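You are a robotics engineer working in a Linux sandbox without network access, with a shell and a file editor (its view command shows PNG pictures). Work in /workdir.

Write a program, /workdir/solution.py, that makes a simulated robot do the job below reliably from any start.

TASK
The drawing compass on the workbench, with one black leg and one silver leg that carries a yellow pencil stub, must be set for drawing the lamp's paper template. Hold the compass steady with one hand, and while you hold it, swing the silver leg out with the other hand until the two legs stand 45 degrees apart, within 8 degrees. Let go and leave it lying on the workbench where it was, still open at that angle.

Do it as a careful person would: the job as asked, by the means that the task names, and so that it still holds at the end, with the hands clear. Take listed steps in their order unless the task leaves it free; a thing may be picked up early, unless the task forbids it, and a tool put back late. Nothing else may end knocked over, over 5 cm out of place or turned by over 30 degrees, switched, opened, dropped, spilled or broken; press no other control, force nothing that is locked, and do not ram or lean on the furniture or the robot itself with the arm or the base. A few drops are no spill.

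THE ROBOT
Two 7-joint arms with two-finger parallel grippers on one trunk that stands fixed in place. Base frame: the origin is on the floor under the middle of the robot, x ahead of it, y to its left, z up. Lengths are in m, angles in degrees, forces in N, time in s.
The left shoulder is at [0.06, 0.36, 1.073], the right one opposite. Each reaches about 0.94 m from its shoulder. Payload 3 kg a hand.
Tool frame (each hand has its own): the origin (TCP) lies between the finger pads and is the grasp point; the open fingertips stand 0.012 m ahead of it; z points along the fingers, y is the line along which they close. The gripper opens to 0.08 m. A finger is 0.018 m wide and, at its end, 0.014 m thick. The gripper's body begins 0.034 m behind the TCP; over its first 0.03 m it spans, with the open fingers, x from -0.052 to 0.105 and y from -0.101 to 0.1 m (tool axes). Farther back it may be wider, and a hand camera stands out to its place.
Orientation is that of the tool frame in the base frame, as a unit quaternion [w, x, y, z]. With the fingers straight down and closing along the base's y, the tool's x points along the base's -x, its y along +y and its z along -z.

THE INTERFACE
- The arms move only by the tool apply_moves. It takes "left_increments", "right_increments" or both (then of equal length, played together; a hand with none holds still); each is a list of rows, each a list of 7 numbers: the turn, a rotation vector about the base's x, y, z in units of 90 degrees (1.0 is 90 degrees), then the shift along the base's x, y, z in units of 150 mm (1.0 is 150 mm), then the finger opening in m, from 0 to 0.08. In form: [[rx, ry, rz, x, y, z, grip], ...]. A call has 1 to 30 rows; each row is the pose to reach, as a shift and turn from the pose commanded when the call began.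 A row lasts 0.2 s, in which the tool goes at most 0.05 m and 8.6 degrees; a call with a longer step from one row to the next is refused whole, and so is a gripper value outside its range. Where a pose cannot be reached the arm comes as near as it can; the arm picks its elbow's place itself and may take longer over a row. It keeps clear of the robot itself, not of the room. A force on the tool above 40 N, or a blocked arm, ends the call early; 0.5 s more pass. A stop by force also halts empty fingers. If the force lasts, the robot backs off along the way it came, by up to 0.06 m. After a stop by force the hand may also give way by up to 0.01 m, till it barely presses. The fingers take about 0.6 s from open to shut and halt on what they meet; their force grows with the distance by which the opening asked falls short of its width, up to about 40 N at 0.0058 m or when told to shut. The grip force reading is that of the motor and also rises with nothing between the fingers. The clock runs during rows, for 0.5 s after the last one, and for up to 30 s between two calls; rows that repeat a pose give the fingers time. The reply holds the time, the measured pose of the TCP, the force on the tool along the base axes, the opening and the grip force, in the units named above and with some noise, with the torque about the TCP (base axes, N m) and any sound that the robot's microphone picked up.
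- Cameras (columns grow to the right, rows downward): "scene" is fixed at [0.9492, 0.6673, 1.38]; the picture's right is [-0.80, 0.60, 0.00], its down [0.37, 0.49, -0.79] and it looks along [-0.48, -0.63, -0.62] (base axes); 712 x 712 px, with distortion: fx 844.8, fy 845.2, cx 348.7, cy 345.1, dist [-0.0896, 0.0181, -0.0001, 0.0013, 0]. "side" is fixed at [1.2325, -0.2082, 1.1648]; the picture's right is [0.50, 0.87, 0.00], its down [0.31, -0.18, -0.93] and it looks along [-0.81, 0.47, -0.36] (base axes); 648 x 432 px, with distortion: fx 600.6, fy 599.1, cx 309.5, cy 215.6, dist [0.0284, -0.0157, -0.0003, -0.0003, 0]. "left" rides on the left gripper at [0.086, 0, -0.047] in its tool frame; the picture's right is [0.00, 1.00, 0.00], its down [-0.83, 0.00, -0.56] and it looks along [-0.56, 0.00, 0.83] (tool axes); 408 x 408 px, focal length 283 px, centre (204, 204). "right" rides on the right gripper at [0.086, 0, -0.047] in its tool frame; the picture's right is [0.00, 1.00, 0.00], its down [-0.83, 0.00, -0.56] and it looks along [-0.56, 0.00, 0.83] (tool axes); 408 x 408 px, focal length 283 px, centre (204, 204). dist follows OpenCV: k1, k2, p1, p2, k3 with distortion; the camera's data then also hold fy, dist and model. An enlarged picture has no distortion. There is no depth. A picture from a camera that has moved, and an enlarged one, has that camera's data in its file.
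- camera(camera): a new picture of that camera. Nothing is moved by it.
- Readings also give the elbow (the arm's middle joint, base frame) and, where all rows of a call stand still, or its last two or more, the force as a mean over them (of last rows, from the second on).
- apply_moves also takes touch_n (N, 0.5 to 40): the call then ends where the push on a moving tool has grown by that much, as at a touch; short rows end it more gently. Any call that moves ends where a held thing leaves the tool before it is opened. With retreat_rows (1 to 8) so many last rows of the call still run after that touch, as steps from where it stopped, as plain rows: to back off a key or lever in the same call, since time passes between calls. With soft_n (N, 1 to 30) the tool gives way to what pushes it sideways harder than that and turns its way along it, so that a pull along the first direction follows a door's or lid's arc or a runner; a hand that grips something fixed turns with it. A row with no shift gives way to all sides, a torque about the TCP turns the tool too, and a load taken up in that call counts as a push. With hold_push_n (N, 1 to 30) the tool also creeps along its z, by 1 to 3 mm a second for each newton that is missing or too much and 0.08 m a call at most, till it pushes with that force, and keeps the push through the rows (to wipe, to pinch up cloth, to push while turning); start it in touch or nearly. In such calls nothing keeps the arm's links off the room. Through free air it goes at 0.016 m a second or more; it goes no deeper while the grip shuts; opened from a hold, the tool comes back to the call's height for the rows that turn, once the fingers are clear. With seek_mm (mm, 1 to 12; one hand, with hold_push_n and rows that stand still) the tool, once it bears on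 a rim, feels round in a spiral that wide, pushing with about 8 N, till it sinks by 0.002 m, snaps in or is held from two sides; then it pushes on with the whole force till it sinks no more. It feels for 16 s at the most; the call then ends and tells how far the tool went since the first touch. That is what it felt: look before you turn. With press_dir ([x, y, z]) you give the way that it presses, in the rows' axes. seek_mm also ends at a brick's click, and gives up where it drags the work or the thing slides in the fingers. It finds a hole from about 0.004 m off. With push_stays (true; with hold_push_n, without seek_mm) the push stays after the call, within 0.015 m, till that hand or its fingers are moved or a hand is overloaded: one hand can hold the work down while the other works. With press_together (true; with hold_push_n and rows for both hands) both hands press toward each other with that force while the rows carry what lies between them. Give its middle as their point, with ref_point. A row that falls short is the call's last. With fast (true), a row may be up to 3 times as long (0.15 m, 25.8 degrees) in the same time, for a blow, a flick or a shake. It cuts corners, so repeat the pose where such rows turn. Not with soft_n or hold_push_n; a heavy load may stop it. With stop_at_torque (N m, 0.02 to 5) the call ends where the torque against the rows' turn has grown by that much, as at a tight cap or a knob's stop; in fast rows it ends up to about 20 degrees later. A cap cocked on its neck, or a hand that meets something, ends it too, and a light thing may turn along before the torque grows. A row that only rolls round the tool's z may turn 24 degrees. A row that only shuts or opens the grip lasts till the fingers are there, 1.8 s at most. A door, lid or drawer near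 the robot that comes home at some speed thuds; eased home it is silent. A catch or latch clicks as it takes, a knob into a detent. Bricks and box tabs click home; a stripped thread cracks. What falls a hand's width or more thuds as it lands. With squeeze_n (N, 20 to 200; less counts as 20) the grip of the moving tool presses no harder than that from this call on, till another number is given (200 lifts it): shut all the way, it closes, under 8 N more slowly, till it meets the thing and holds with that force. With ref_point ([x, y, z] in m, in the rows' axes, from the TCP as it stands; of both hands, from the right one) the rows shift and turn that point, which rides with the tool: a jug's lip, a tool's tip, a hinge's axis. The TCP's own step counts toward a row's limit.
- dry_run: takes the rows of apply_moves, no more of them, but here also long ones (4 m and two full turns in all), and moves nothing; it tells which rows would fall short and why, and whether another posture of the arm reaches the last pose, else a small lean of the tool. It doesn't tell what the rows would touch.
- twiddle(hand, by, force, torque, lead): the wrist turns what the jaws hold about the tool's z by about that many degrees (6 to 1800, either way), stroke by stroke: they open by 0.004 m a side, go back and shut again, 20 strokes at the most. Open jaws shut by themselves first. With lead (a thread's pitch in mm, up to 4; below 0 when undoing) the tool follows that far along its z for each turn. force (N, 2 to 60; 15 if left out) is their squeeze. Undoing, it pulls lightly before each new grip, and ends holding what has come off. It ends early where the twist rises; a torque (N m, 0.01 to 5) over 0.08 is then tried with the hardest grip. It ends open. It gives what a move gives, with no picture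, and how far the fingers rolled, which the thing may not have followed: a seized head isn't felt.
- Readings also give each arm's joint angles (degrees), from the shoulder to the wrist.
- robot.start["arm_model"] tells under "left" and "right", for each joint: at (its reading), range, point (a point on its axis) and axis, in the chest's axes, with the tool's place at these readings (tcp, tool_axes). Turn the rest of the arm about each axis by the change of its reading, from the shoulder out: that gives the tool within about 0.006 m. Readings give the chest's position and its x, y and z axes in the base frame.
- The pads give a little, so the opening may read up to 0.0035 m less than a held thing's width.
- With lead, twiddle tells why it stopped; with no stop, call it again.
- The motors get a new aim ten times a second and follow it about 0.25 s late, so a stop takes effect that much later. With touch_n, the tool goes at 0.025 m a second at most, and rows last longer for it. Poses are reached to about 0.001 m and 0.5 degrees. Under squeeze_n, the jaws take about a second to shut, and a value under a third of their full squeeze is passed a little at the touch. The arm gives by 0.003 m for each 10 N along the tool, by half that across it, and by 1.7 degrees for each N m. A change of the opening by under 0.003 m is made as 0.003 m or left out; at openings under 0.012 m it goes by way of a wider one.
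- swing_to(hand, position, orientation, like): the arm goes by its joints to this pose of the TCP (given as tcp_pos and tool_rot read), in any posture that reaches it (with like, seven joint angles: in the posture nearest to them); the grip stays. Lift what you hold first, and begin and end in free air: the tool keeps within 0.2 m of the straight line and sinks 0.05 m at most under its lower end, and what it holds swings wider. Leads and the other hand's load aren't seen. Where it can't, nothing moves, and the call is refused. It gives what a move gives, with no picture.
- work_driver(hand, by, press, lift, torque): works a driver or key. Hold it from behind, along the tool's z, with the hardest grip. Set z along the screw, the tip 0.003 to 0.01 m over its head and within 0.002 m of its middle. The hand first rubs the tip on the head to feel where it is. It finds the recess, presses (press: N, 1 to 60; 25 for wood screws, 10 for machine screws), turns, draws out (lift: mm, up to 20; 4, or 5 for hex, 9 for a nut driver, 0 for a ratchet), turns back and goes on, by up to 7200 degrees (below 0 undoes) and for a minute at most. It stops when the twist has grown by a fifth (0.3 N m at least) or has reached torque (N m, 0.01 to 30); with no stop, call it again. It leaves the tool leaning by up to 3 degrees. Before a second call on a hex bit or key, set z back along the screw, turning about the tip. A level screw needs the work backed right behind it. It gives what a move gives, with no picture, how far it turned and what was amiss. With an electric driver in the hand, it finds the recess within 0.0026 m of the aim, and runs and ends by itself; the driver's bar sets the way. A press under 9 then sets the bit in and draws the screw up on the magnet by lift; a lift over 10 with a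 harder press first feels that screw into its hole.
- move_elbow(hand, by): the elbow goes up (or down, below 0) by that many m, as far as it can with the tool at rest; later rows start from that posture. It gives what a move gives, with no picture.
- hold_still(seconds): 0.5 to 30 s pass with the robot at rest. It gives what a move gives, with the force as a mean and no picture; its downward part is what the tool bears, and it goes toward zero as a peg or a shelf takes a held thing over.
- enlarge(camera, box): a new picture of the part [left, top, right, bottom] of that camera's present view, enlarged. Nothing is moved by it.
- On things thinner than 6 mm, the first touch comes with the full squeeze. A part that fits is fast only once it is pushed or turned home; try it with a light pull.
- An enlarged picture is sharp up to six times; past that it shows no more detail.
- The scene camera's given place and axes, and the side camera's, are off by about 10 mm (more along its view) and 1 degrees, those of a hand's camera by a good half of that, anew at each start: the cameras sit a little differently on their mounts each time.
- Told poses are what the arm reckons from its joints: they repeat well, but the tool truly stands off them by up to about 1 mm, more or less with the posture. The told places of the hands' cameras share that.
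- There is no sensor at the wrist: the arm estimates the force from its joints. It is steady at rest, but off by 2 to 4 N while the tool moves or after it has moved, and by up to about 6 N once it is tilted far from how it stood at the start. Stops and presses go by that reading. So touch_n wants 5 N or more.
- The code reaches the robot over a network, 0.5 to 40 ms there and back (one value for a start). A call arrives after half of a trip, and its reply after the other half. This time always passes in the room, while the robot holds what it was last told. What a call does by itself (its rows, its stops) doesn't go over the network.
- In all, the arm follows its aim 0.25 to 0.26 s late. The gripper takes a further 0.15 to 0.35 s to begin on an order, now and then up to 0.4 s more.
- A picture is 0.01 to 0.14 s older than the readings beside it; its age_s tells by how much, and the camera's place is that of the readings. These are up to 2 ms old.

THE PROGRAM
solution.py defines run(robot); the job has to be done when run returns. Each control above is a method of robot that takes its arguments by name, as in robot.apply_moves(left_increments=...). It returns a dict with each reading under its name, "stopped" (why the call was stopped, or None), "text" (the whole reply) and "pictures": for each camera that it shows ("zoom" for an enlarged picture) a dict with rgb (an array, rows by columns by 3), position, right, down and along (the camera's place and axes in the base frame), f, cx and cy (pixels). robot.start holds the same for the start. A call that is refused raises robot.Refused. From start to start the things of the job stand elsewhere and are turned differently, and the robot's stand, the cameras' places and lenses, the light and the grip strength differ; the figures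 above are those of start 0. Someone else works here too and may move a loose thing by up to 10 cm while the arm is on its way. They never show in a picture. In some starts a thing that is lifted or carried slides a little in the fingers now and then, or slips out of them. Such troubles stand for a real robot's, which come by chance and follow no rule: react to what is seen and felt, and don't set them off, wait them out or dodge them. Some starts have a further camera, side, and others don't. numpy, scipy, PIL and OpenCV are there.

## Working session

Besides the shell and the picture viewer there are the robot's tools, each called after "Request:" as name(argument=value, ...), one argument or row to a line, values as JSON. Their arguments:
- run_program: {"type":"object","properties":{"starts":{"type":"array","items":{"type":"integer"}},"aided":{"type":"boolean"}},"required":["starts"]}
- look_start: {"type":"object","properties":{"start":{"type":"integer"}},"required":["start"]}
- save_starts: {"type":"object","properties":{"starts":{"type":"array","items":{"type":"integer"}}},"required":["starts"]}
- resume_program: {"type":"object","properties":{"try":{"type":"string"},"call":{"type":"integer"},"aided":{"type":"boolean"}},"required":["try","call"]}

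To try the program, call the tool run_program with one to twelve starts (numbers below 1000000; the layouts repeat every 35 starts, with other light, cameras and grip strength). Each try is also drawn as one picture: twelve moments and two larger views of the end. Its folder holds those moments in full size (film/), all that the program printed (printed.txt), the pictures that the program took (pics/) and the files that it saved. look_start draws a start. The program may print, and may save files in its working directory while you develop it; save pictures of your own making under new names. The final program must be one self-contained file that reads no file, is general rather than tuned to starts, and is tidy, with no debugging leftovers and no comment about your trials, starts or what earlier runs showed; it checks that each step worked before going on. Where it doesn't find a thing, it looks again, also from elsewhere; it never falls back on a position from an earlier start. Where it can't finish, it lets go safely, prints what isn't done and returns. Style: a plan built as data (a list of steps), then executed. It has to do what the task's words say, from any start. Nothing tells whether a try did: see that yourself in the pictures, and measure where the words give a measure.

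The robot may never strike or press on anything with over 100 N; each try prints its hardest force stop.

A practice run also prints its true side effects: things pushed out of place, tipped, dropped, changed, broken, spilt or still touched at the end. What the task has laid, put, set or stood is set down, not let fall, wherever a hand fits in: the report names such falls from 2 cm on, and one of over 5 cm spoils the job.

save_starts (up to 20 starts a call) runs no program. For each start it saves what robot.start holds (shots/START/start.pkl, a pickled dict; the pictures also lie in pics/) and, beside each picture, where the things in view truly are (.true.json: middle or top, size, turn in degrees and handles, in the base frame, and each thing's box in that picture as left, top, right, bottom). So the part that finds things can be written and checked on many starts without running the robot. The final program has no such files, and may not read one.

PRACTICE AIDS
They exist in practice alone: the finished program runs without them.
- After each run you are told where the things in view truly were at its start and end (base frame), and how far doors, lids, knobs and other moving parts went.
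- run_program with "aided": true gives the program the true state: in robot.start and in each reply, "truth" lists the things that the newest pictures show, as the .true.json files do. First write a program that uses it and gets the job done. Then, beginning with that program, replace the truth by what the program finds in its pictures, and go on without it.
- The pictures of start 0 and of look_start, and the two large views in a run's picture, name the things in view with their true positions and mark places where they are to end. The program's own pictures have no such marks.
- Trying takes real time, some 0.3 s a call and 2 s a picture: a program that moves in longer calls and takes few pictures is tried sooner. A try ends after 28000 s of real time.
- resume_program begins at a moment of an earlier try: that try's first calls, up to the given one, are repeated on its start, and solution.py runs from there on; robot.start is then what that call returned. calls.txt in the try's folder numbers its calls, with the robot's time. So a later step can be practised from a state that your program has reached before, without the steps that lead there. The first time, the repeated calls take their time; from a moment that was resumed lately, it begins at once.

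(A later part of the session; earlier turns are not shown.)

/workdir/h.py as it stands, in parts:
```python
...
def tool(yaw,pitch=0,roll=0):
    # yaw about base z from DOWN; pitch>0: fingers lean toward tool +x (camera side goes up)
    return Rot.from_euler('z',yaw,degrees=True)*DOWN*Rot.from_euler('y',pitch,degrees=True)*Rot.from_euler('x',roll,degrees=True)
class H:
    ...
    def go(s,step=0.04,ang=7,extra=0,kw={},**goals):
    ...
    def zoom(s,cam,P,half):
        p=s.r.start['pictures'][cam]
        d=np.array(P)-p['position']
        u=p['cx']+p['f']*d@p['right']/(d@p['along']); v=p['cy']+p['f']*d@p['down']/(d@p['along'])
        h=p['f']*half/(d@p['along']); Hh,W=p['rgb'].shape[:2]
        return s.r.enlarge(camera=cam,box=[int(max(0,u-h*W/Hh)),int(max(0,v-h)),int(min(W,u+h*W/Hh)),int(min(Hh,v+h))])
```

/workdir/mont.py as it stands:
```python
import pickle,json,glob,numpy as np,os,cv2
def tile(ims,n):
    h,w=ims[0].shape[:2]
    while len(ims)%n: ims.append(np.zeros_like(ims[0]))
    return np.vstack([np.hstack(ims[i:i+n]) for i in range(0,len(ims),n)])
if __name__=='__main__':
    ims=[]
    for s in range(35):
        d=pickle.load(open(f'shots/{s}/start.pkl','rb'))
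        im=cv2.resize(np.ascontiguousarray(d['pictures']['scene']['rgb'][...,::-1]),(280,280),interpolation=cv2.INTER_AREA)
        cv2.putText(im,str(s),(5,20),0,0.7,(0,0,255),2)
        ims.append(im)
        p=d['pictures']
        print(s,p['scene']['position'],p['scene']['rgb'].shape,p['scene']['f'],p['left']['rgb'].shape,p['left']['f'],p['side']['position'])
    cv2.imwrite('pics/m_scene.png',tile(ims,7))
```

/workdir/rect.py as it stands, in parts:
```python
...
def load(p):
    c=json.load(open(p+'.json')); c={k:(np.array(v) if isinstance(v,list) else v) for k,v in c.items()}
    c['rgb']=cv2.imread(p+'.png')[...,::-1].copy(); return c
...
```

Request:
run_program(
  starts=[29],
  aided=true,
)

```text
start 29: the program crashed; ended at 31 s after 29 calls; force stops 0; side effects: none; picture: runs/005_start29/film.png
truly, at the start (base frame, m): drawing compass middle [0.777, -0.017, 0.786], turned -97.0 degrees; compass leg middle [0.751, -0.029, 0.786], turned to 12.0 degrees (shut 0.0, open 75.0); pipe lamp body middle [0.958, 0.31, 0.836], turned -114.0 degrees
truly, at the end (base frame, m): drawing compass middle [0.776, -0.017, 0.786], turned -97.0 degrees; compass leg middle [0.723, -0.004, 0.786], turned to 41.9 degrees (shut 0.0, open 75.0); small powder cup middle [0.973, 0.178, 0.796], turned -90.0 degrees; teaspoon middle [0.93, -0.115, 0.787], turned -8.0 degrees; pipe lamp body middle [0.958, 0.31, 0.836], turned -114.0 degrees; glue cap middle [1.15, 0.2, 0.86], turned -90.0 degrees; paper sheet middle [0.955, -0.35, 0.78], its own corners [[0.847, -0.204, 0.78], [0.853, -0.5, 0.78], [1.062, -0.497, 0.78], [1.057, -0.2, 0.78]], 100% lying open
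truly, parts that move: compass leg turns from 0 (shut) to 75 (open) degrees: 12 at the start, 12 to 41.9 on the way, 41.9 at the end
0.035, 0.786] 12.1 -97.0 0 [0.78, 0.792]
swing
    None
    l: p[0.7859, 0.0611, 0.7959] F[-0.67, 3.18, -0.91] M[-0.09, 0.06, -0.48] w0.0055 g34.2
    r: p[0.7176, -0.0557, 0.796] F[1.83, -4.37, 1.31] M[0.1, 0.04, -0.13] w0.006 g20.5
    truth [0.781, 0.035, 0.786] 19.6 -100.0 0 [0.78, 0.792]
swing
    None
    l: p[0.7866, 0.0617, 0.7957] F[0.22, 2.68, 1.06] M[0.1, 0.03, -0.44] w0.0055 g34.8
    r: p[0.7016, -0.0412, 0.7958] F[0.72, -4.32, 0.68] M[-0.04, 0.01, -0.11] w0.006 g20.4
    truth [0.782, 0.036, 0.786] 30.8 -100.0 0 [0.78, 0.792]
swing
    None
    l: p[0.7868, 0.0617, 0.7957] F[0.0, 3.16, -0.01] M[-0.03, -0.09, -0.32] w0.0055 g34.3
    r: p[0.6888, -0.0247, 0.7958] F[0.68, -4.9, 0.47] M[0.04, 0.22, -0.09] w0.006 g20.1
    truth [0.782, 0.036, 0.786] 41.7 -100.0 0 [0.78, 0.792]
open
    None
    l: p[0.7861, 0.0594, 0.796] F[-0.02, 0.34, -0.53] M[-0.19, 0.05, -0.12] w0.0053 g34.1
    r: p[0.6889, -0.023, 0.7959] F[0.78, -1.16, 0.28] M[0.04, 0.22, 0.07] w0.024 g0.2
    truth [0.783, 0.034, 0.786] 41.9 -97.0 0 [0.78, 0.792]
up
    None
    l: p[0.7862, 0.0596, 0.7959] F[-0.1, -1.0, -0.8] M[-0.09, 0.04, -0.08] w0.0053 g33.9
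    r: p[0.6884, -0.0532, 0.8753] F[0.5, -0.1, -0.3] M[0.02, 0.18, -0.05] w0.024 g0.1
    truth [0.783, 0.034, 0.786] 41.9 -97.0 0 [0.78, 0.792]
open
    None
    l: p[0.7861, 0.0597, 0.796] F[-0.06, -0.98, -0.91] M[-0.13, 0.04, -0.1] w0.0242 g0.0
    r: p[0.6886, -0.0529, 0.8755] F[0.6, -0.42, -0.22] M[0.05, 0.2, -0.03] w0.024 g0.1
    truth [0.783, 0.034, 0.786] 41.9 -97.0 0 [0.78, 0.792]
up
    None
    l: p[0.786, 0.0607, 0.8757] F[-0.1, -0.6, -0.9] M[-0.1, -0.01, -0.05] w0.0242 g0.0
    r: p[0.6888, -0.0529, 0.8754] F[1.2, 0.4, 0.2] M[0.04, 0.19, -0.03] w0.024 g0.0
    truth [0.783, 0.034, 0.786] 41.9 -97.0 0 [0.78, 0.792]
Traceback (most recent call last):
  File "solution.py", line 82, in run
    r=robot.camera(camera='left'); show(r,'end')
                                   ~~~~^^^^^^^^^
  File "solution.py", line 47, in show
    print(tag,r['stopped'],*[f"{h[0]}: p{r[h+'_tcp_pos']} F{r.get(h+'_mean force',r[h+'_force'])} M{r[h+'_moment']} w{r[h+'_gripper_width']} g{r[h+'_grasp_force']}" for h in ('left','right')],sep='\n    ')
                                         ~^^^^^^^^^^^^^^
KeyError: 'left_tcp_pos'
```

```bash
cd /workdir; head -75 runs/005_start29/printed.txt | cut -c1-220; ls runs/005_start29/pics | grep png; cat > tl.py <<'E'
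import cv2,glob,sys,numpy as np
from mont import tile
def sheet(fs,out,n=3,W=620,H=480):
    ims=[]
    for f in fs:
        im=cv2.imread(f); c=np.zeros((H,W,3),np.uint8); s=min(W/im.shape[1],H/im.shape[0]); im=cv2.resize(im,None,fx=s,fy=s,interpolation=cv2.INTER_AREA if s<1 else cv2.INTER_CUBIC)[:H,:W]; c[:im.shape[0],:im.shape[1]]=im
        cv2.putText(c,'/'.join(f.split('/')[-3:]).replace('pics/',''),(4,14),0,0.45,(0,0,255),1); ims.append(c)
    cv2.imwrite(out,tile(ims,n))
if __name__=='__main__':
    sheet(sys.argv[4:],'pics/z.png',int(sys.argv[1]),int(sys.argv[2]),int(sys.argv[3]))
E
python3 tl.py 4 480 400 $(ls runs/005_start29/pics/*.png | grep -v /000_)
```

```text
hover
    None
    l: p[0.7863, 0.0904, 0.8753] F[0.8, -1.41, -0.6] M[0.0, 0.15, -0.05] w0.024 g0.0
    r: p[0.7351, -0.1151, 0.8757] F[1.51, 0.81, 1.9] M[-0.16, 0.23, 0.05] w0.0242 g0.1
    truth [0.783, 0.034, 0.786] 12.0 -97.0 0 [0.78, 0.792]
near
    None
    l: p[0.786, 0.0599, 0.8076] F[0.33, -1.55, -1.04] M[0.09, 0.05, 0.0] w0.024 g0.1
    r: p[0.735, -0.1152, 0.8758] F[1.4, 0.33, 0.66] M[-0.15, 0.18, 0.09] w0.0242 g0.1
    truth [0.783, 0.034, 0.786] 12.0 -97.0 0 [0.78, 0.792]
!! left err 0.004206305566043298 stopped in row 10 (left hand): the force on the tool changed by as much as was asked; the commanded pose now lies on the row's line, as far along as the tool got
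touch
    stopped in row 10 (left hand): the force on the tool changed by as much as was asked; the commanded pose now lies on the row's line, as far along as the tool got
    l: p[0.7862, 0.06, 0.7939] F[-0.8, 0.3, 1.7] M[-0.1, 0.0, 0.06] w0.024 g0.4
    r: p[0.735, -0.1152, 0.8759] F[1.7, 0.5, 0.3] M[-0.18, 0.22, 0.1] w0.0242 g0.1
    truth [0.783, 0.034, 0.786] 12.0 -97.0 0 [0.78, 0.792]
clock: 7.9
left_tcp_pos: [0.7862, 0.06, 0.7939]
left_tool_rot: [0.104, 0.74, 0.654, -0.116]
left_force: [-0.8, 0.3, 1.7]
left_moment: [-0.1, 0.0, 0.06]
left_gripper_width: 0.024
left_grasp_force: 0.4
left_joint angles: [7.6, 65.7, 19.5, 60.5, -0.1, 52.3, -81.5]
left_elbow: [0.374, 0.2902, 1.1321]
right_tcp_pos: [0.735, -0.1152, 0.8759]
right_tool_rot: [0.123, -0.614, 0.774, 0.097]
right_force: [1.7, 0.5, 0.3]
right_moment: [-0.18, 0.22, 0.1]
right_gripper_width: 0.0242
right_grasp_force: 0.1
right_joint angles: [1.8, 40.6, 18.5, 94.5, 6.2, 37.7, -66.3]
right_elbow: [0.3239, -0.3251, 1.2619]
left joints allow a turn about the tool's z of: [140.0, -210.0]
chest position: [-0.0001, 0.0, 1.0731]
chest axes: [[1.0, 0.0, 0.0], [0.0, 1.0, 0.0], [0.0, 0.0, 1.0]]
stopped in row 10 (left hand): the force on the tool changed by as much as was asked; the commanded pose now lies on the row's line, as far along as the tool got
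expect [0.78618848 0.0599681  0.79419383]
still
    None
    l: p[0.7862, 0.0599, 0.7939] F[-0.53, 0.22, 1.54] M[-0.12, 0.0, 0.07] w0.024 g0.1
    r: p[0.735, -0.1152, 0.8759] F[1.66, 0.47, 0.35] M[-0.17, 0.21, 0.1] w0.0242 g0.0
    truth [0.783, 0.034, 0.786] 12.0 -97.0 0 [0.78, 0.792]
at
    None
    l: p[0.7861, 0.06, 0.7954] F[-0.37, -0.17, 1.12] M[-0.1, -0.06, 0.05] w0.024 g0.0
    r: p[0.735, -0.1152, 0.8759] F[1.67, 0.5, 0.37] M[-0.18, 0.21, 0.1] w0.0242 g0.1
    truth [0.783, 0.034, 0.786] 12.0 -97.0 0 [0.78, 0.792]
shut
    None
    l: p[0.7861, 0.0599, 0.7958] F[-0.41, -0.4, 1.03] M[-0.11, -0.09, -0.04] w0.0053 g33.7
    r: p[0.735, -0.1152, 0.8759] F[1.68, 0.5, 0.37] M[-0.17, 0.21, 0.1] w0.0242 g0.0
    truth [0.783, 0.034, 0.786] 12.0 -97.0 0 [0.78, 0.792]
near
    None
    l: p[0.7861, 0.06, 0.7958] F[0.24, -1.08, 0.45] M[-0.06, -0.04, -0.1] w0.0053 g34.4
    r: p[0.7351, -0.0653, 0.8078] F[1.88, -1.19, 0.39] M[-0.02, 0.17, 0.07] w0.0242 g0.0
    truth [0.783, 0.034, 0.786] 12.0 -97.0 0 [0.78, 0.792]
at
    None
    l: p[0.7861, 0.06, 0.7958] F[0.27, -0.99, 0.4] M[-0.07, -0.03, -0.11] w0.0053 g33.3
    r: p[0.7354, -0.0652, 0.7955] F[1.5, 0.02, 1.49] M[-0.01, 0.08, 0.08] w0.0242 g0.1
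    truth [0.783, 0.034, 0.786] 12.0 -97.0 0 [0.78, 0.792]
shut
    None
    l: p[0.786, 0.0606, 0.7959] F[-0.27, 0.42, 0.35] M[-0.08, -0.02, -0.12] w0.0053 g34.4
    r: p[0.7355, -0.0662, 0.7958] F[1.42, -0.98, 1.4] M[-0.09, 0.1, -0.08] w0.006 g23.3
    truth [0.783, 0.035, 0.786] 12.1 -97.0 0 [0.78, 0.792]
swing
    None
    l: p[0.7859, 0.0611, 0.7959] F[-0.67, 3.18, -0.91] M[-0.09, 0.06, -0.48] w0.0055 g34.2
    r: p[0.7176, -0.0557, 0.796] F[1.83, -4.37, 1.31] M[0.1, 0.04, -0.13] w0.006 g20.5
    truth [0.781, 0.035, 0.786] 19.6 -100.0 0 [0.78, 0.792]
swing
    None
000_left.png
000_right.png
000_scene.png
000_side.png
002_left.png
003_right.png
011_left.png
012_zoom.png
015_right.png
016_zoom.png
020_left.png
022_left.png
025_left.png
026_right.png
027_zoom.png
028_zoom.png
034_left.png
```

View /workdir/pics/z.png

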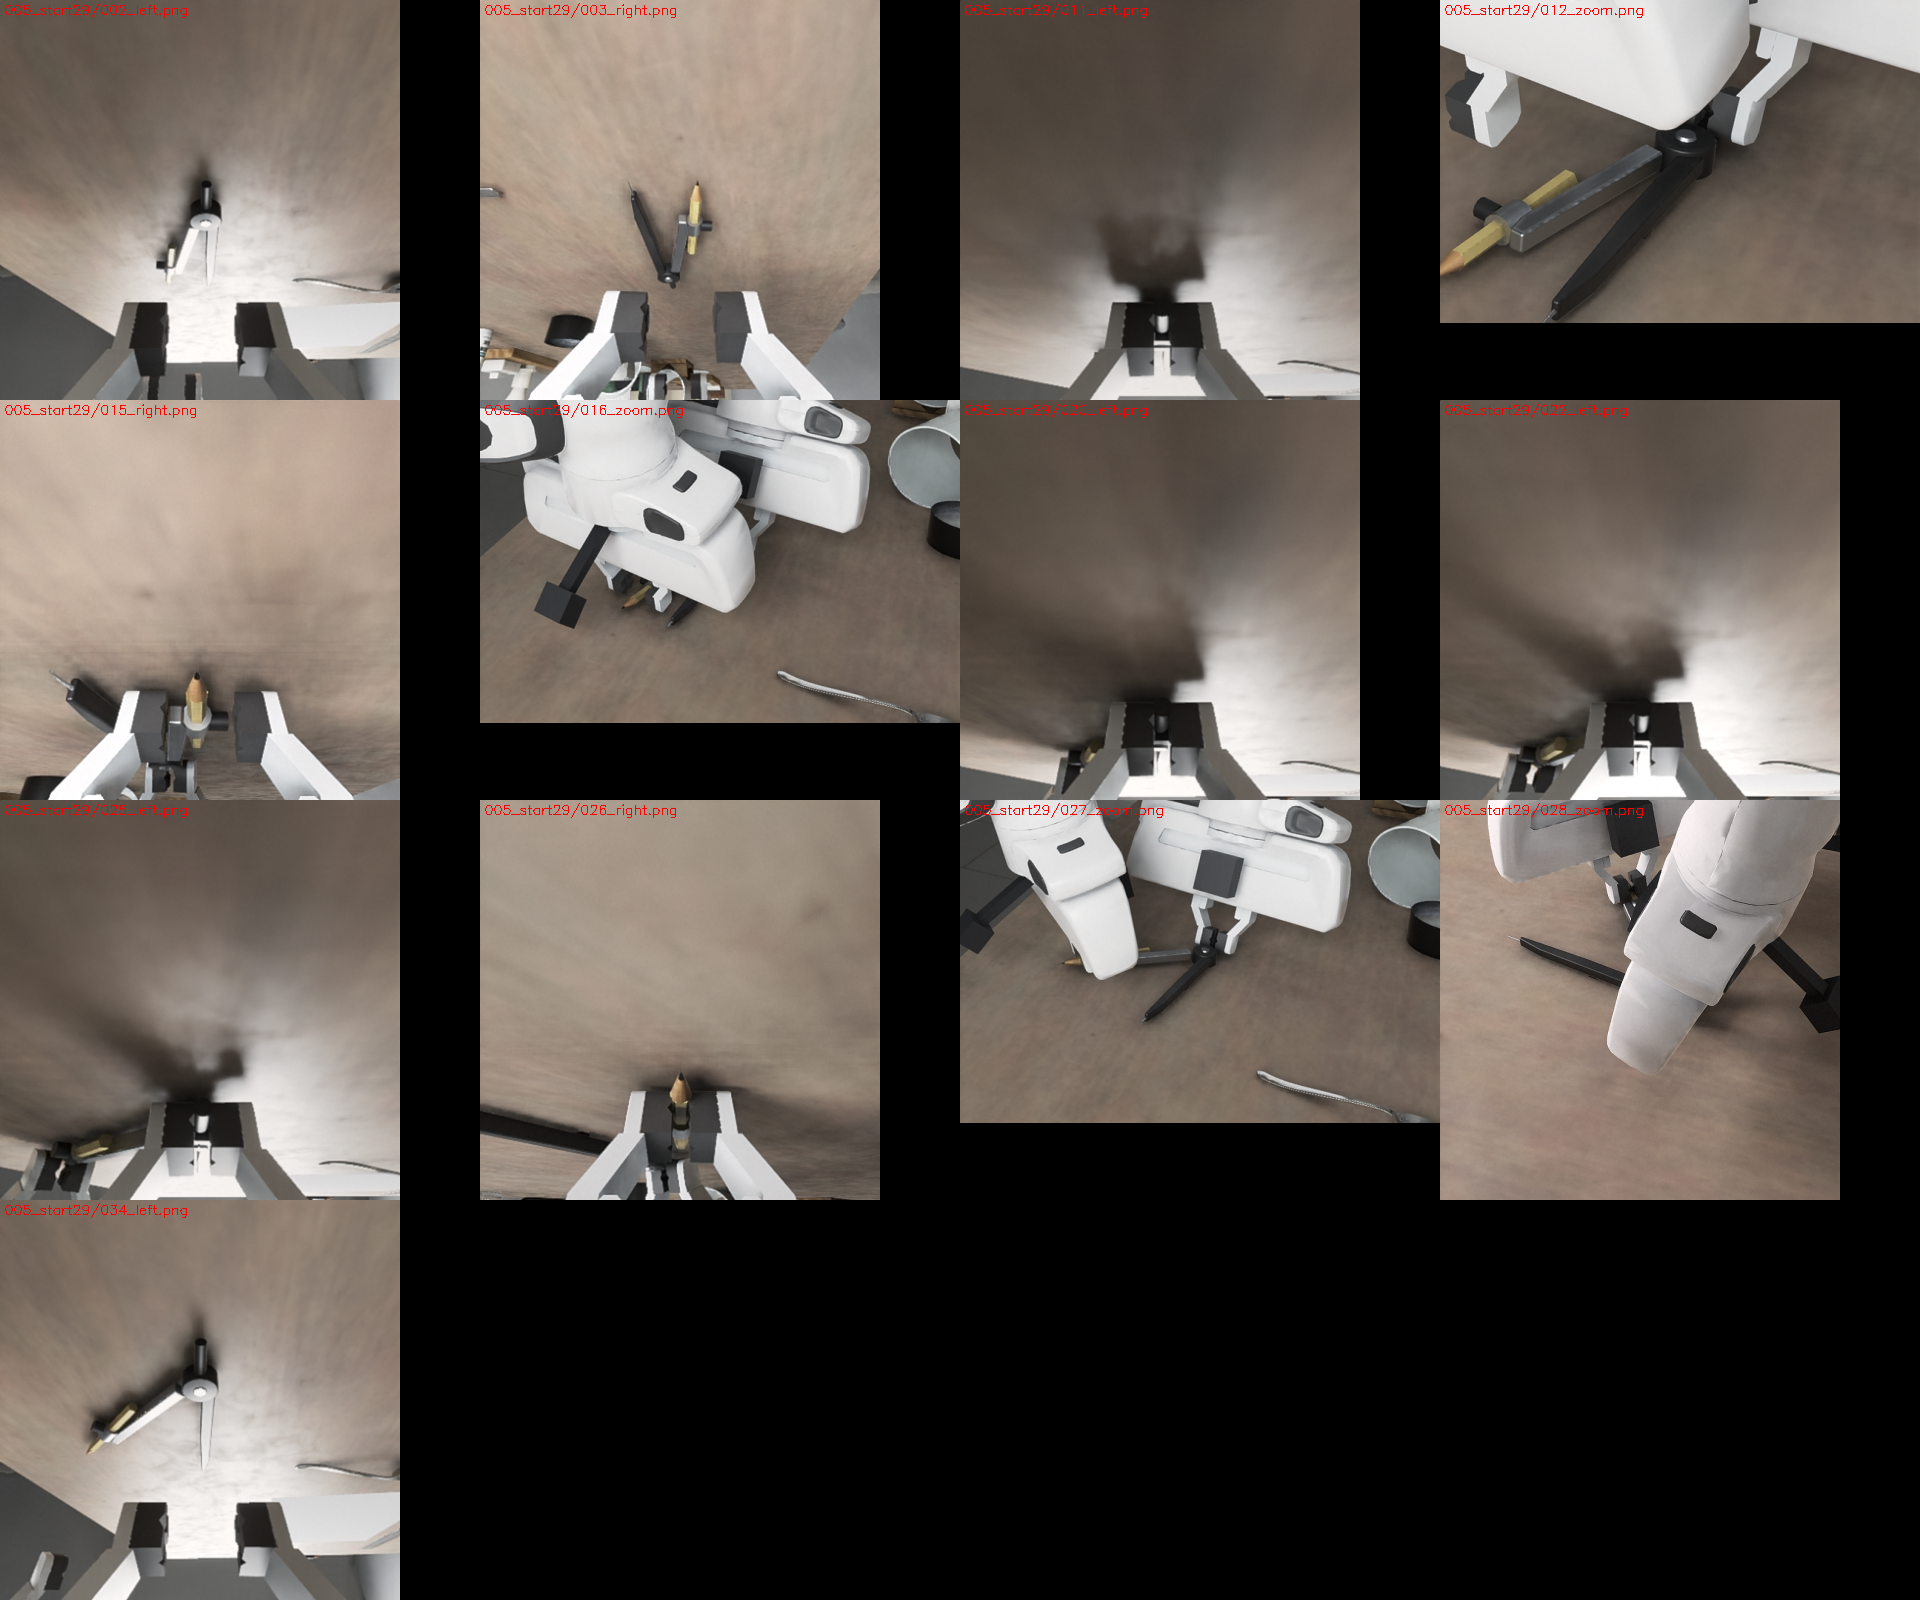

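```bash
cd /workdir; python3 -c "
import pickle,cv2,numpy as np
from mont import tile
ims=[]
for s in range(12):
    d=pickle.load(open(f'shots/{s}/start.pkl','rb'))
    for h in ('left','right'):
        ims.append(np.ascontiguousarray(d['pictures'][h]['rgb'][230:,:,::-1]))
cv2.imwrite('pics/z.png',tile(ims,4))
from scipy.spatial.transform import Rotation as Rot
for s in range(4):
    d=pickle.load(open(f'shots/{s}/start.pkl','rb'))
    for h in ('left','right'):
        p=d['pictures'][h]; q=d[h+'_tool_rot']; R=Rot.from_quat([*q[1:],q[0]]).inv()
        print(s,h,R.apply(p['position']-d[h+'_tcp_pos']).round(4),R.apply(p['along']).round(4),R.apply(p['right']).round(4))
"
```

```text
0 left [ 0.085   0.0008 -0.0468] [-0.5624 -0.001   0.8268] [-2.9e-03  1.0e+00 -8.0e-04]
0 right [ 0.0857 -0.0005 -0.0478] [-0.5626 -0.0012  0.8267] [-3.1e-03  1.0e+00 -7.0e-04]
1 left [ 0.0862 -0.0013 -0.0463] [-0.5611  0.0009  0.8278] [ 4.e-04  1.e+00 -8.e-04]
1 right [ 0.0859  0.0005 -0.0474] [-5.628e-01  7.000e-04  8.266e-01] [ 7.e-04  1.e+00 -4.e-04]
2 left [ 0.0851 -0.0007 -0.0468] [-0.5632  0.0019  0.8263] [ 8.0e-04  1.0e+00 -1.7e-03]
2 right [ 0.0867 -0.0002 -0.0476] [-5.631e-01  8.000e-04  8.264e-01] [ 0.     1.    -0.001]
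3 left [ 0.0864  0.0008 -0.0466] [-5.623e-01 -8.000e-04  8.269e-01] [-5.e-04  1.e+00  5.e-04]
3 right [ 0.0854  0.0002 -0.0477] [-0.5628 -0.0012  0.8266] [-6.0e-04  1.0e+00  1.1e-03]
```

View /workdir/pics/z.png

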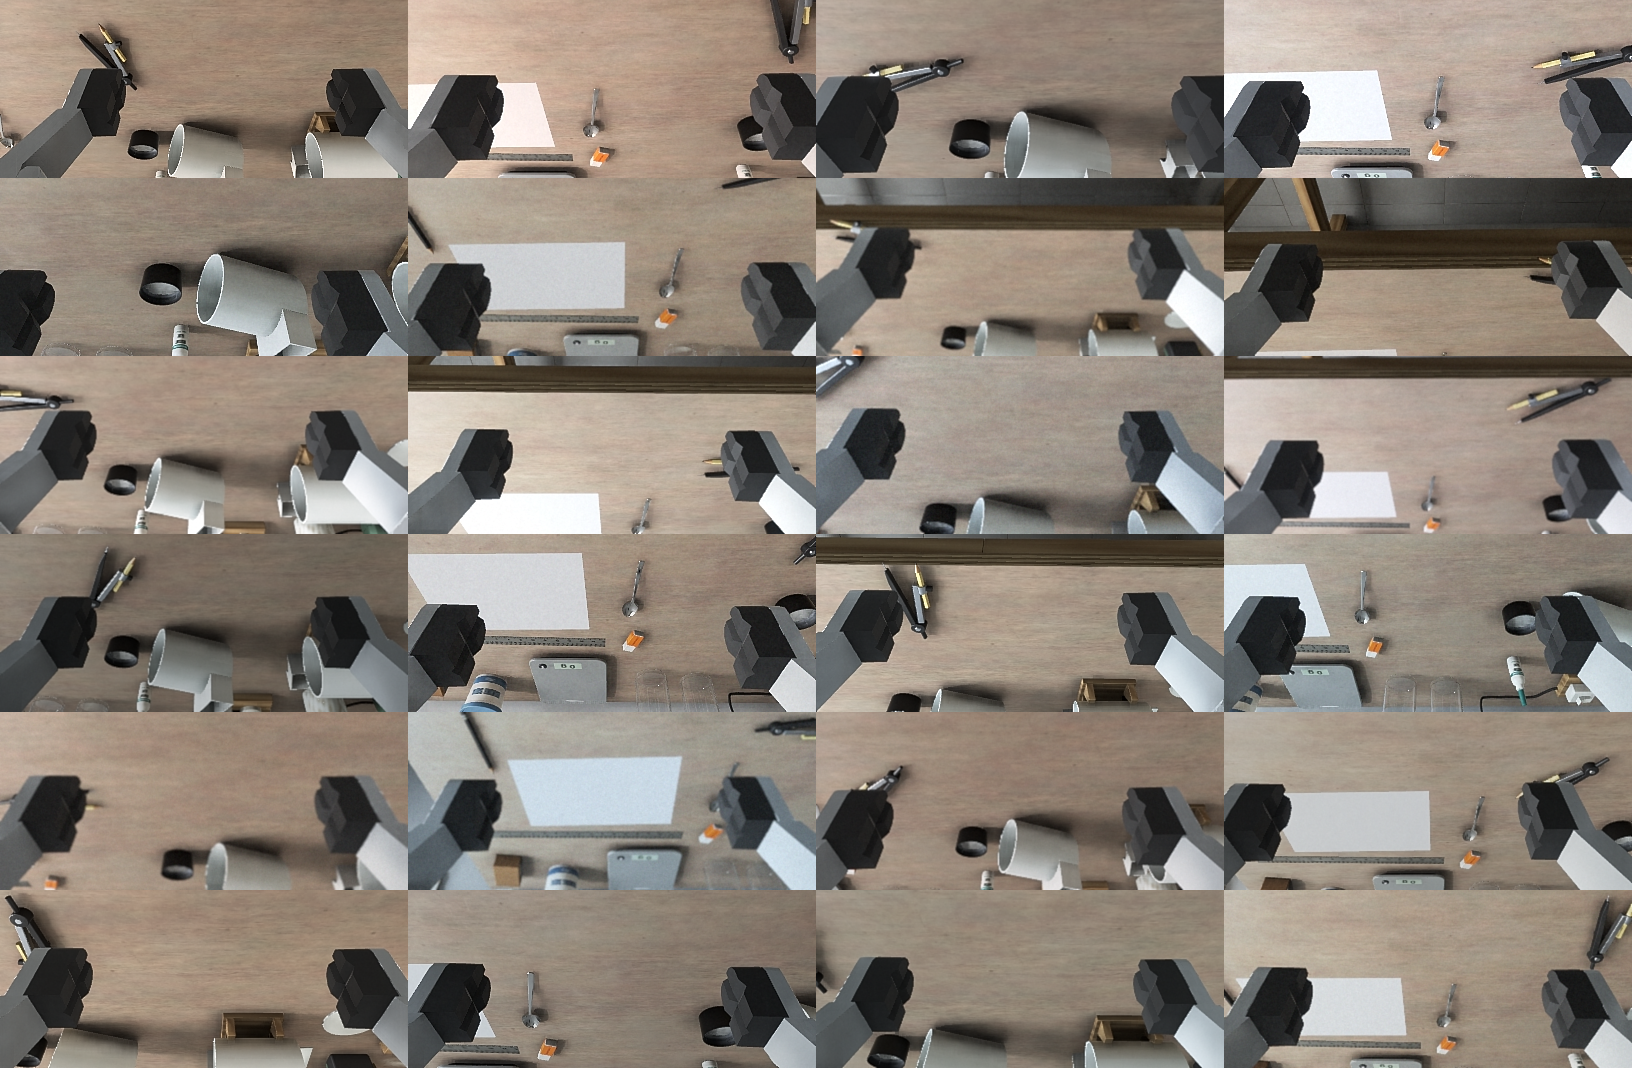

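```bash
cd /workdir; cat > body.py <<'E'
def run(robot):
    m=H(robot)
    T={t['name']:t for t in robot.start['truth']}
    c=np.array(T['drawing compass']['centre']); c[2]=0.78
    out={'truth':T,'start':{k:v for k,v in robot.start.items() if k not in('pictures',)}}
    out['scene']=m.zoom('scene',c,0.13)['pictures']['zoom']
    home=dict(m.pose)
    for h,sy in (('left',0.36),('right',-0.36)):
        o='right' if h=='left' else 'left'
        az=np.arctan2(c[1]-sy,c[0]-0.06); e=np.array([np.cos(az),np.sin(az),0])
        back=max(0.0,np.linalg.norm(c[:2]-[0.06,sy])-0.79)
        p=c-back*e+[0,0,0.13]
        r=m.go(extra=2,**{h:(p,tool(np.degrees(az)),0.06),o:(np.array([0.5,-sy*1.1,1.0]),tool(0),0.06)})
        out[h+'_read']={k:v for k,v in r.items() if k!='pictures'}
        pic=out[h]=robot.camera(camera=h)['pictures'][h]
        d=c-pic['position']; u=204+283*d@pic['right']/(d@pic['along']); v=204+283*d@pic['down']/(d@pic['along'])
        k=283*0.11/(d@pic['along'])
        out[h+'_zoom']=robot.enlarge(camera=h,box=[int(max(0,u-k)),int(max(0,v-k)),int(min(408,u+k)),int(min(408,v+k))])['pictures']['zoom']
    r=m.go(extra=3,right=(m.pose['right'][0],m.pose['right'][1],0.03))
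    out['fread']={k:v for k,v in r.items() if k!='pictures'}
    out['fzoom']=robot.enlarge(camera='right',box=[124,248,284,408])['pictures']['zoom']
    pickle.dump(out,open('out.pkl','wb'))
E
cat h.py body.py > solution.py
```

```text
(no output)
```

Request:
run_program(
  starts=[1,2,3,5,6,8,9,10,14,16,20,25],
  aided=true,
)

```text
start 1: the program ran to its end; ended at 8 s after 9 calls; force stops 0; side effects: none; picture: runs/006_start1/film.png
truly, at the start (base frame, m): drawing compass middle [0.833, 0.11, 0.786], turned -62.0 degrees; compass leg middle [0.819, 0.086, 0.786], turned to 12.0 degrees (shut 0.0, open 75.0); pipe lamp body middle [0.958, 0.31, 0.836], turned -114.0 degrees; teaspoon middle [0.93, -0.115, 0.787], turned -8.0 degrees
truly, at the end (base frame, m): drawing compass middle [0.833, 0.11, 0.786], turned -62.0 degrees; compass leg middle [0.819, 0.086, 0.786], turned to 12.0 degrees (shut 0.0, open 75.0); small powder cup middle [0.973, 0.178, 0.796], turned -90.0 degrees; teaspoon middle [0.93, -0.115, 0.787], turned -8.0 degrees; pipe lamp body middle [0.958, 0.31, 0.836], turned -114.0 degrees; eraser middle [1.09, -0.11, 0.786], turned -20.0 degrees
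truly, parts that move: compass leg turns from 0 (shut) to 75 (open) degrees: 12 at the start, 12 to 12 on the way, 12 at the end

start 2: the program ran to its end; ended at 7 s after 9 calls; force stops 0; side effects: none; picture: runs/006_start2/film.png
truly, at the start (base frame, m): drawing compass middle [0.696, -0.003, 0.786], turned -73.0 degrees; compass leg middle [0.677, -0.025, 0.786], turned to 12.0 degrees (shut 0.0, open 75.0); pipe lamp body middle [0.958, 0.31, 0.836], turned -114.0 degrees; small powder cup middle [0.973, 0.178, 0.796], turned -90.0 degrees
truly, at the end (base frame, m): drawing compass middle [0.696, -0.003, 0.786], turned -73.0 degrees; compass leg middle [0.677, -0.025, 0.786], turned to 12.0 degrees (shut 0.0, open 75.0); teaspoon middle [0.93, -0.115, 0.787], turned -8.0 degrees; small powder cup middle [0.973, 0.178, 0.796], turned -90.0 degrees; pipe lamp body middle [0.958, 0.31, 0.836], turned -114.0 degrees; eraser middle [1.09, -0.11, 0.786], turned -20.0 degrees
truly, parts that move: compass leg turns from 0 (shut) to 75 (open) degrees: 12 at the start, 12 to 12 on the way, 12 at the end

start 3: the program ran to its end; ended at 8 s after 9 calls; force stops 0; side effects: none; picture: runs/006_start3/film.png
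truly, at the start (base frame, m): drawing compass middle [0.855, -0.02, 0.786], turned -103.0 degrees; compass leg middle [0.828, -0.029, 0.784], turned to 12.0 degrees (shut 0.0, open 75.0)
truly, at the end (base frame, m): drawing compass middle [0.855, -0.02, 0.786], turned -103.0 degrees; compass leg middle [0.828, -0.029, 0.784], turned to 12.0 degrees (shut 0.0, open 75.0)
truly, parts that move: compass leg turns from 0 (shut) to 75 (open) degrees: 12 at the start, 12 to 12 on the way, 12 at the end

start 5: the program ran to its end; ended at 9 s after 9 calls; force stops 0; side effects: none; picture: runs/006_start5/film.png
truly, at the start (base frame, m): drawing compass middle [0.678, 0.147, 0.786], turned -52.0 degrees; compass leg middle [0.668, 0.121, 0.786], turned to 12.0 degrees (shut 0.0, open 75.0)
truly, at the end (base frame, m): drawing compass middle [0.678, 0.147, 0.786], turned -52.0 degrees; compass leg middle [0.668, 0.121, 0.786], turned to 12.0 degrees (shut 0.0, open 75.0); small powder cup middle [1.023, 0.228, 0.796], turned -90.0 degrees; teaspoon middle [0.98, -0.065, 0.787], turned -8.0 degrees; pipe lamp body middle [1.008, 0.36, 0.836], turned -114.0 degrees
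truly, parts that move: compass leg turns from 0 (shut) to 75 (open) degrees: 12 at the start, 12 to 12 on the way, 12 at the end

start 6: the program ran to its end; ended at 8 s after 9 calls; force stops 0; side effects: none; picture: runs/006_start6/film.png
truly, at the start (base frame, m): drawing compass middle [0.784, 0.172, 0.786], turned 157.0 degrees; compass leg middle [0.78, 0.2, 0.786], turned to 12.0 degrees (shut 0.0, open 75.0); teaspoon middle [0.93, -0.115, 0.787], turned -8.0 degrees
truly, at the end (base frame, m): drawing compass middle [0.784, 0.172, 0.786], turned 157.0 degrees; compass leg middle [0.78, 0.2, 0.786], turned to 12.0 degrees (shut 0.0, open 75.0); small powder cup middle [0.973, 0.178, 0.796], turned -90.0 degrees; pipe lamp body middle [0.958, 0.31, 0.836], turned -114.0 degrees; teaspoon middle [0.93, -0.115, 0.787], turned -8.0 degrees
truly, parts that move: compass leg turns from 0 (shut) to 75 (open) degrees: 12 at the start, 12 to 12 on the way, 12 at the end

start 8: the program ran to its end; ended at 8 s after 9 calls; force stops 0; side effects: none; picture: runs/006_start8/film.png
truly, at the start (base frame, m): drawing compass middle [0.82, -0.017, 0.786], turned 99.0 degrees; compass leg middle [0.842, 0.001, 0.786], turned to 12.0 degrees (shut 0.0, open 75.0); pencil middle [0.861, -0.535, 0.784], turned 4.0 degrees
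truly, at the end (base frame, m): drawing compass middle [0.82, -0.017, 0.786], turned 99.0 degrees; compass leg middle [0.842, 0.001, 0.786], turned to 12.0 degrees (shut 0.0, open 75.0); teaspoon middle [0.98, -0.115, 0.787], turned -8.0 degrees; small powder cup middle [1.023, 0.178, 0.796], turned -90.0 degrees; eraser middle [1.14, -0.11, 0.786], turned -20.0 degrees; paper sheet middle [1.005, -0.35, 0.78], its own corners [[0.897, -0.203, 0.78], [0.903, -0.5, 0.78], [1.113, -0.497, 0.78], [1.107, -0.2, 0.78]], 100% lying open; pipe lamp body middle [1.008, 0.31, 0.836], turned -114.0 degrees
truly, parts that move: compass leg turns from 0 (shut) to 75 (open) degrees: 12 at the start, 12 to 12 on the way, 12 at the end

start 9: the program ran to its end; ended at 8 s after 9 calls; force stops 0; side effects: none; picture: runs/006_start9/film.png
truly, at the start (base frame, m): drawing compass middle [0.872, 0.078, 0.786], turned -39.0 degrees; compass leg middle [0.869, 0.049, 0.786], turned to 12.0 degrees (shut 0.0, open 75.0)
truly, at the end (base frame, m): drawing compass middle [0.872, 0.078, 0.786], turned -39.0 degrees; compass leg middle [0.869, 0.049, 0.786], turned to 12.0 degrees (shut 0.0, open 75.0); teaspoon middle [0.98, -0.065, 0.787], turned -8.0 degrees; small powder cup middle [1.023, 0.228, 0.796], turned -90.0 degrees; eraser middle [1.14, -0.06, 0.786], turned -20.0 degrees; paper sheet middle [1.005, -0.3, 0.78], its own corners [[0.897, -0.154, 0.78], [0.903, -0.45, 0.78], [1.112, -0.447, 0.78], [1.107, -0.15, 0.78]], 100% lying open; pipe lamp body middle [1.008, 0.36, 0.836], turned -114.0 degrees
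truly, parts that move: compass leg turns from 0 (shut) to 75 (open) degrees: 12 at the start, 12 to 12 on the way, 12 at the end

start 10: the program ran to its end; ended at 9 s after 9 calls; force stops 0; side effects: none; picture: runs/006_start10/film.png
truly, at the start (base frame, m): drawing compass middle [0.701, 0.287, 0.786], turned 7.0 degrees; compass leg middle [0.719, 0.265, 0.786], turned to 12.0 degrees (shut 0.0, open 75.0); teaspoon middle [0.93, -0.115, 0.787], turned -8.0 degrees
truly, at the end (base frame, m): drawing compass middle [0.701, 0.287, 0.786], turned 7.0 degrees; compass leg middle [0.719, 0.265, 0.786], turned to 12.0 degrees (shut 0.0, open 75.0); pipe lamp body middle [0.958, 0.31, 0.836], turned -114.0 degrees; small powder cup middle [0.973, 0.178, 0.796], turned -90.0 degrees
truly, parts that move: compass leg turns from 0 (shut) to 75 (open) degrees: 12 at the start, 12 to 12 on the way, 12 at the end

start 14: the program ran to its end; ended at 8 s after 9 calls; force stops 0; side effects: none; picture: runs/006_start14/film.png
truly, at the start (base frame, m): drawing compass middle [0.668, 0.113, 0.786], turned -172.0 degrees; compass leg middle [0.65, 0.135, 0.786], turned to 12.0 degrees (shut 0.0, open 75.0)
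truly, at the end (base frame, m): drawing compass middle [0.668, 0.113, 0.786], turned -172.0 degrees; compass leg middle [0.65, 0.135, 0.786], turned to 12.0 degrees (shut 0.0, open 75.0); small powder cup middle [0.973, 0.228, 0.796], turned -90.0 degrees; teaspoon middle [0.93, -0.065, 0.787], turned -8.0 degrees; pipe lamp body middle [0.958, 0.36, 0.836], turned -114.0 degrees
truly, parts that move: compass leg turns from 0 (shut) to 75 (open) degrees: 12 at the start, 12 to 12 on the way, 12 at the end

start 16: the program ran to its end; ended at 7 s after 9 calls; force stops 0; side effects: none; picture: runs/006_start16/film.png
truly, at the start (base frame, m): drawing compass middle [0.871, -0.038, 0.786], turned -12.0 degrees; compass leg middle [0.881, -0.065, 0.786], turned to 12.0 degrees (shut 0.0, open 75.0); pencil middle [0.839, -0.535, 0.784], turned 4.0 degrees
truly, at the end (base frame, m): drawing compass middle [0.871, -0.038, 0.786], turned -12.0 degrees; compass leg middle [0.881, -0.065, 0.786], turned to 12.0 degrees (shut 0.0, open 75.0); teaspoon middle [0.98, -0.115, 0.787], turned -8.0 degrees; small powder cup middle [1.023, 0.178, 0.796], turned -90.0 degrees; eraser middle [1.14, -0.11, 0.786], turned -20.0 degrees; paper sheet middle [1.005, -0.35, 0.78], its own corners [[0.897, -0.203, 0.78], [0.903, -0.5, 0.78], [1.113, -0.497, 0.78], [1.107, -0.2, 0.78]], 100% lying open; pipe lamp body middle [1.008, 0.31, 0.836], turned -114.0 degrees
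truly, parts that move: compass leg turns from 0 (shut) to 75 (open) degrees: 12 at the start, 12 to 12 on the way, 12 at the end

start 20: the program ran to its end; ended at 9 s after 9 calls; force stops 0; side effects: none; picture: runs/006_start20/film.png
truly, at the start (base frame, m): drawing compass middle [0.806, -0.132, 0.786], turned -166.0 degrees; compass leg middle [0.786, -0.112, 0.786], turned to 12.0 degrees (shut 0.0, open 75.0); pipe lamp body middle [1.008, 0.26, 0.836], turned -114.0 degrees
truly, at the end (base frame, m): drawing compass middle [0.806, -0.132, 0.786], turned -166.0 degrees; compass leg middle [0.786, -0.112, 0.786], turned to 12.0 degrees (shut 0.0, open 75.0); teaspoon middle [0.98, -0.165, 0.787], turned -8.0 degrees; eraser middle [1.14, -0.16, 0.786], turned -20.0 degrees; small powder cup middle [1.023, 0.128, 0.796], turned -90.0 degrees; paper sheet middle [1.005, -0.4, 0.78], its own corners [[0.897, -0.254, 0.78], [0.902, -0.55, 0.78], [1.112, -0.547, 0.78], [1.107, -0.25, 0.78]], 100% lying open
truly, parts that move: compass leg turns from 0 (shut) to 75 (open) degrees: 12 at the start, 12 to 12 on the way, 12 at the end

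start 25: the program ran to its end; ended at 8 s after 9 calls; force stops 0; side effects: none; picture: runs/006_start25/film.png
truly, at the start (base frame, m): drawing compass middle [0.819, -0.004, 0.786], turned 145.0 degrees; compass leg middle [0.82, 0.025, 0.786], turned to 12.0 degrees (shut 0.0, open 75.0); teaspoon middle [0.98, -0.165, 0.787], turned -8.0 degrees
truly, at the end (base frame, m): drawing compass middle [0.819, -0.004, 0.786], turned 145.0 degrees; compass leg middle [0.82, 0.025, 0.786], turned to 12.0 degrees (shut 0.0, open 75.0); teaspoon middle [0.98, -0.165, 0.787], turned -8.0 degrees; small powder cup middle [1.023, 0.128, 0.796], turned -90.0 degrees; pipe lamp body middle [1.008, 0.26, 0.836], turned -114.0 degrees; eraser middle [1.14, -0.16, 0.786], turned -20.0 degrees
truly, parts that move: compass leg turns from 0 (shut) to 75 (open) degrees: 12 at the start, 12 to 12 on the way, 12 at the end
```

```bash
cd /workdir; ls runs/006_start1; python3 -c "
import pickle,cv2,numpy as np,glob
from mont import tile
ims=[];fz=[]
for s in [1,2,3,5,6,8,9,10,14,16,20,25]:
    d=pickle.load(open(f'runs/006_start{s}/out.pkl','rb'))
    for k in ('scene','left','left_zoom','right','right_zoom'):
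        im=cv2.resize(np.ascontiguousarray(d[k]['rgb'][...,::-1]),(196,196),interpolation=cv2.INTER_AREA); cv2.putText(im,f'{s} {k}',(2,12),0,0.4,(0,0,255)); ims.append(im)
    fz.append(cv2.resize(np.ascontiguousarray(d['fzoom']['rgb'][...,::-1]),(408,408)))
cv2.imwrite('pics/z.png',tile(ims,10)); cv2.imwrite('pics/z2.png',tile(fz,4))
"
```

```text
calls.txt
film
film.png
out.pkl
pics
printed.txt
solution.py
```

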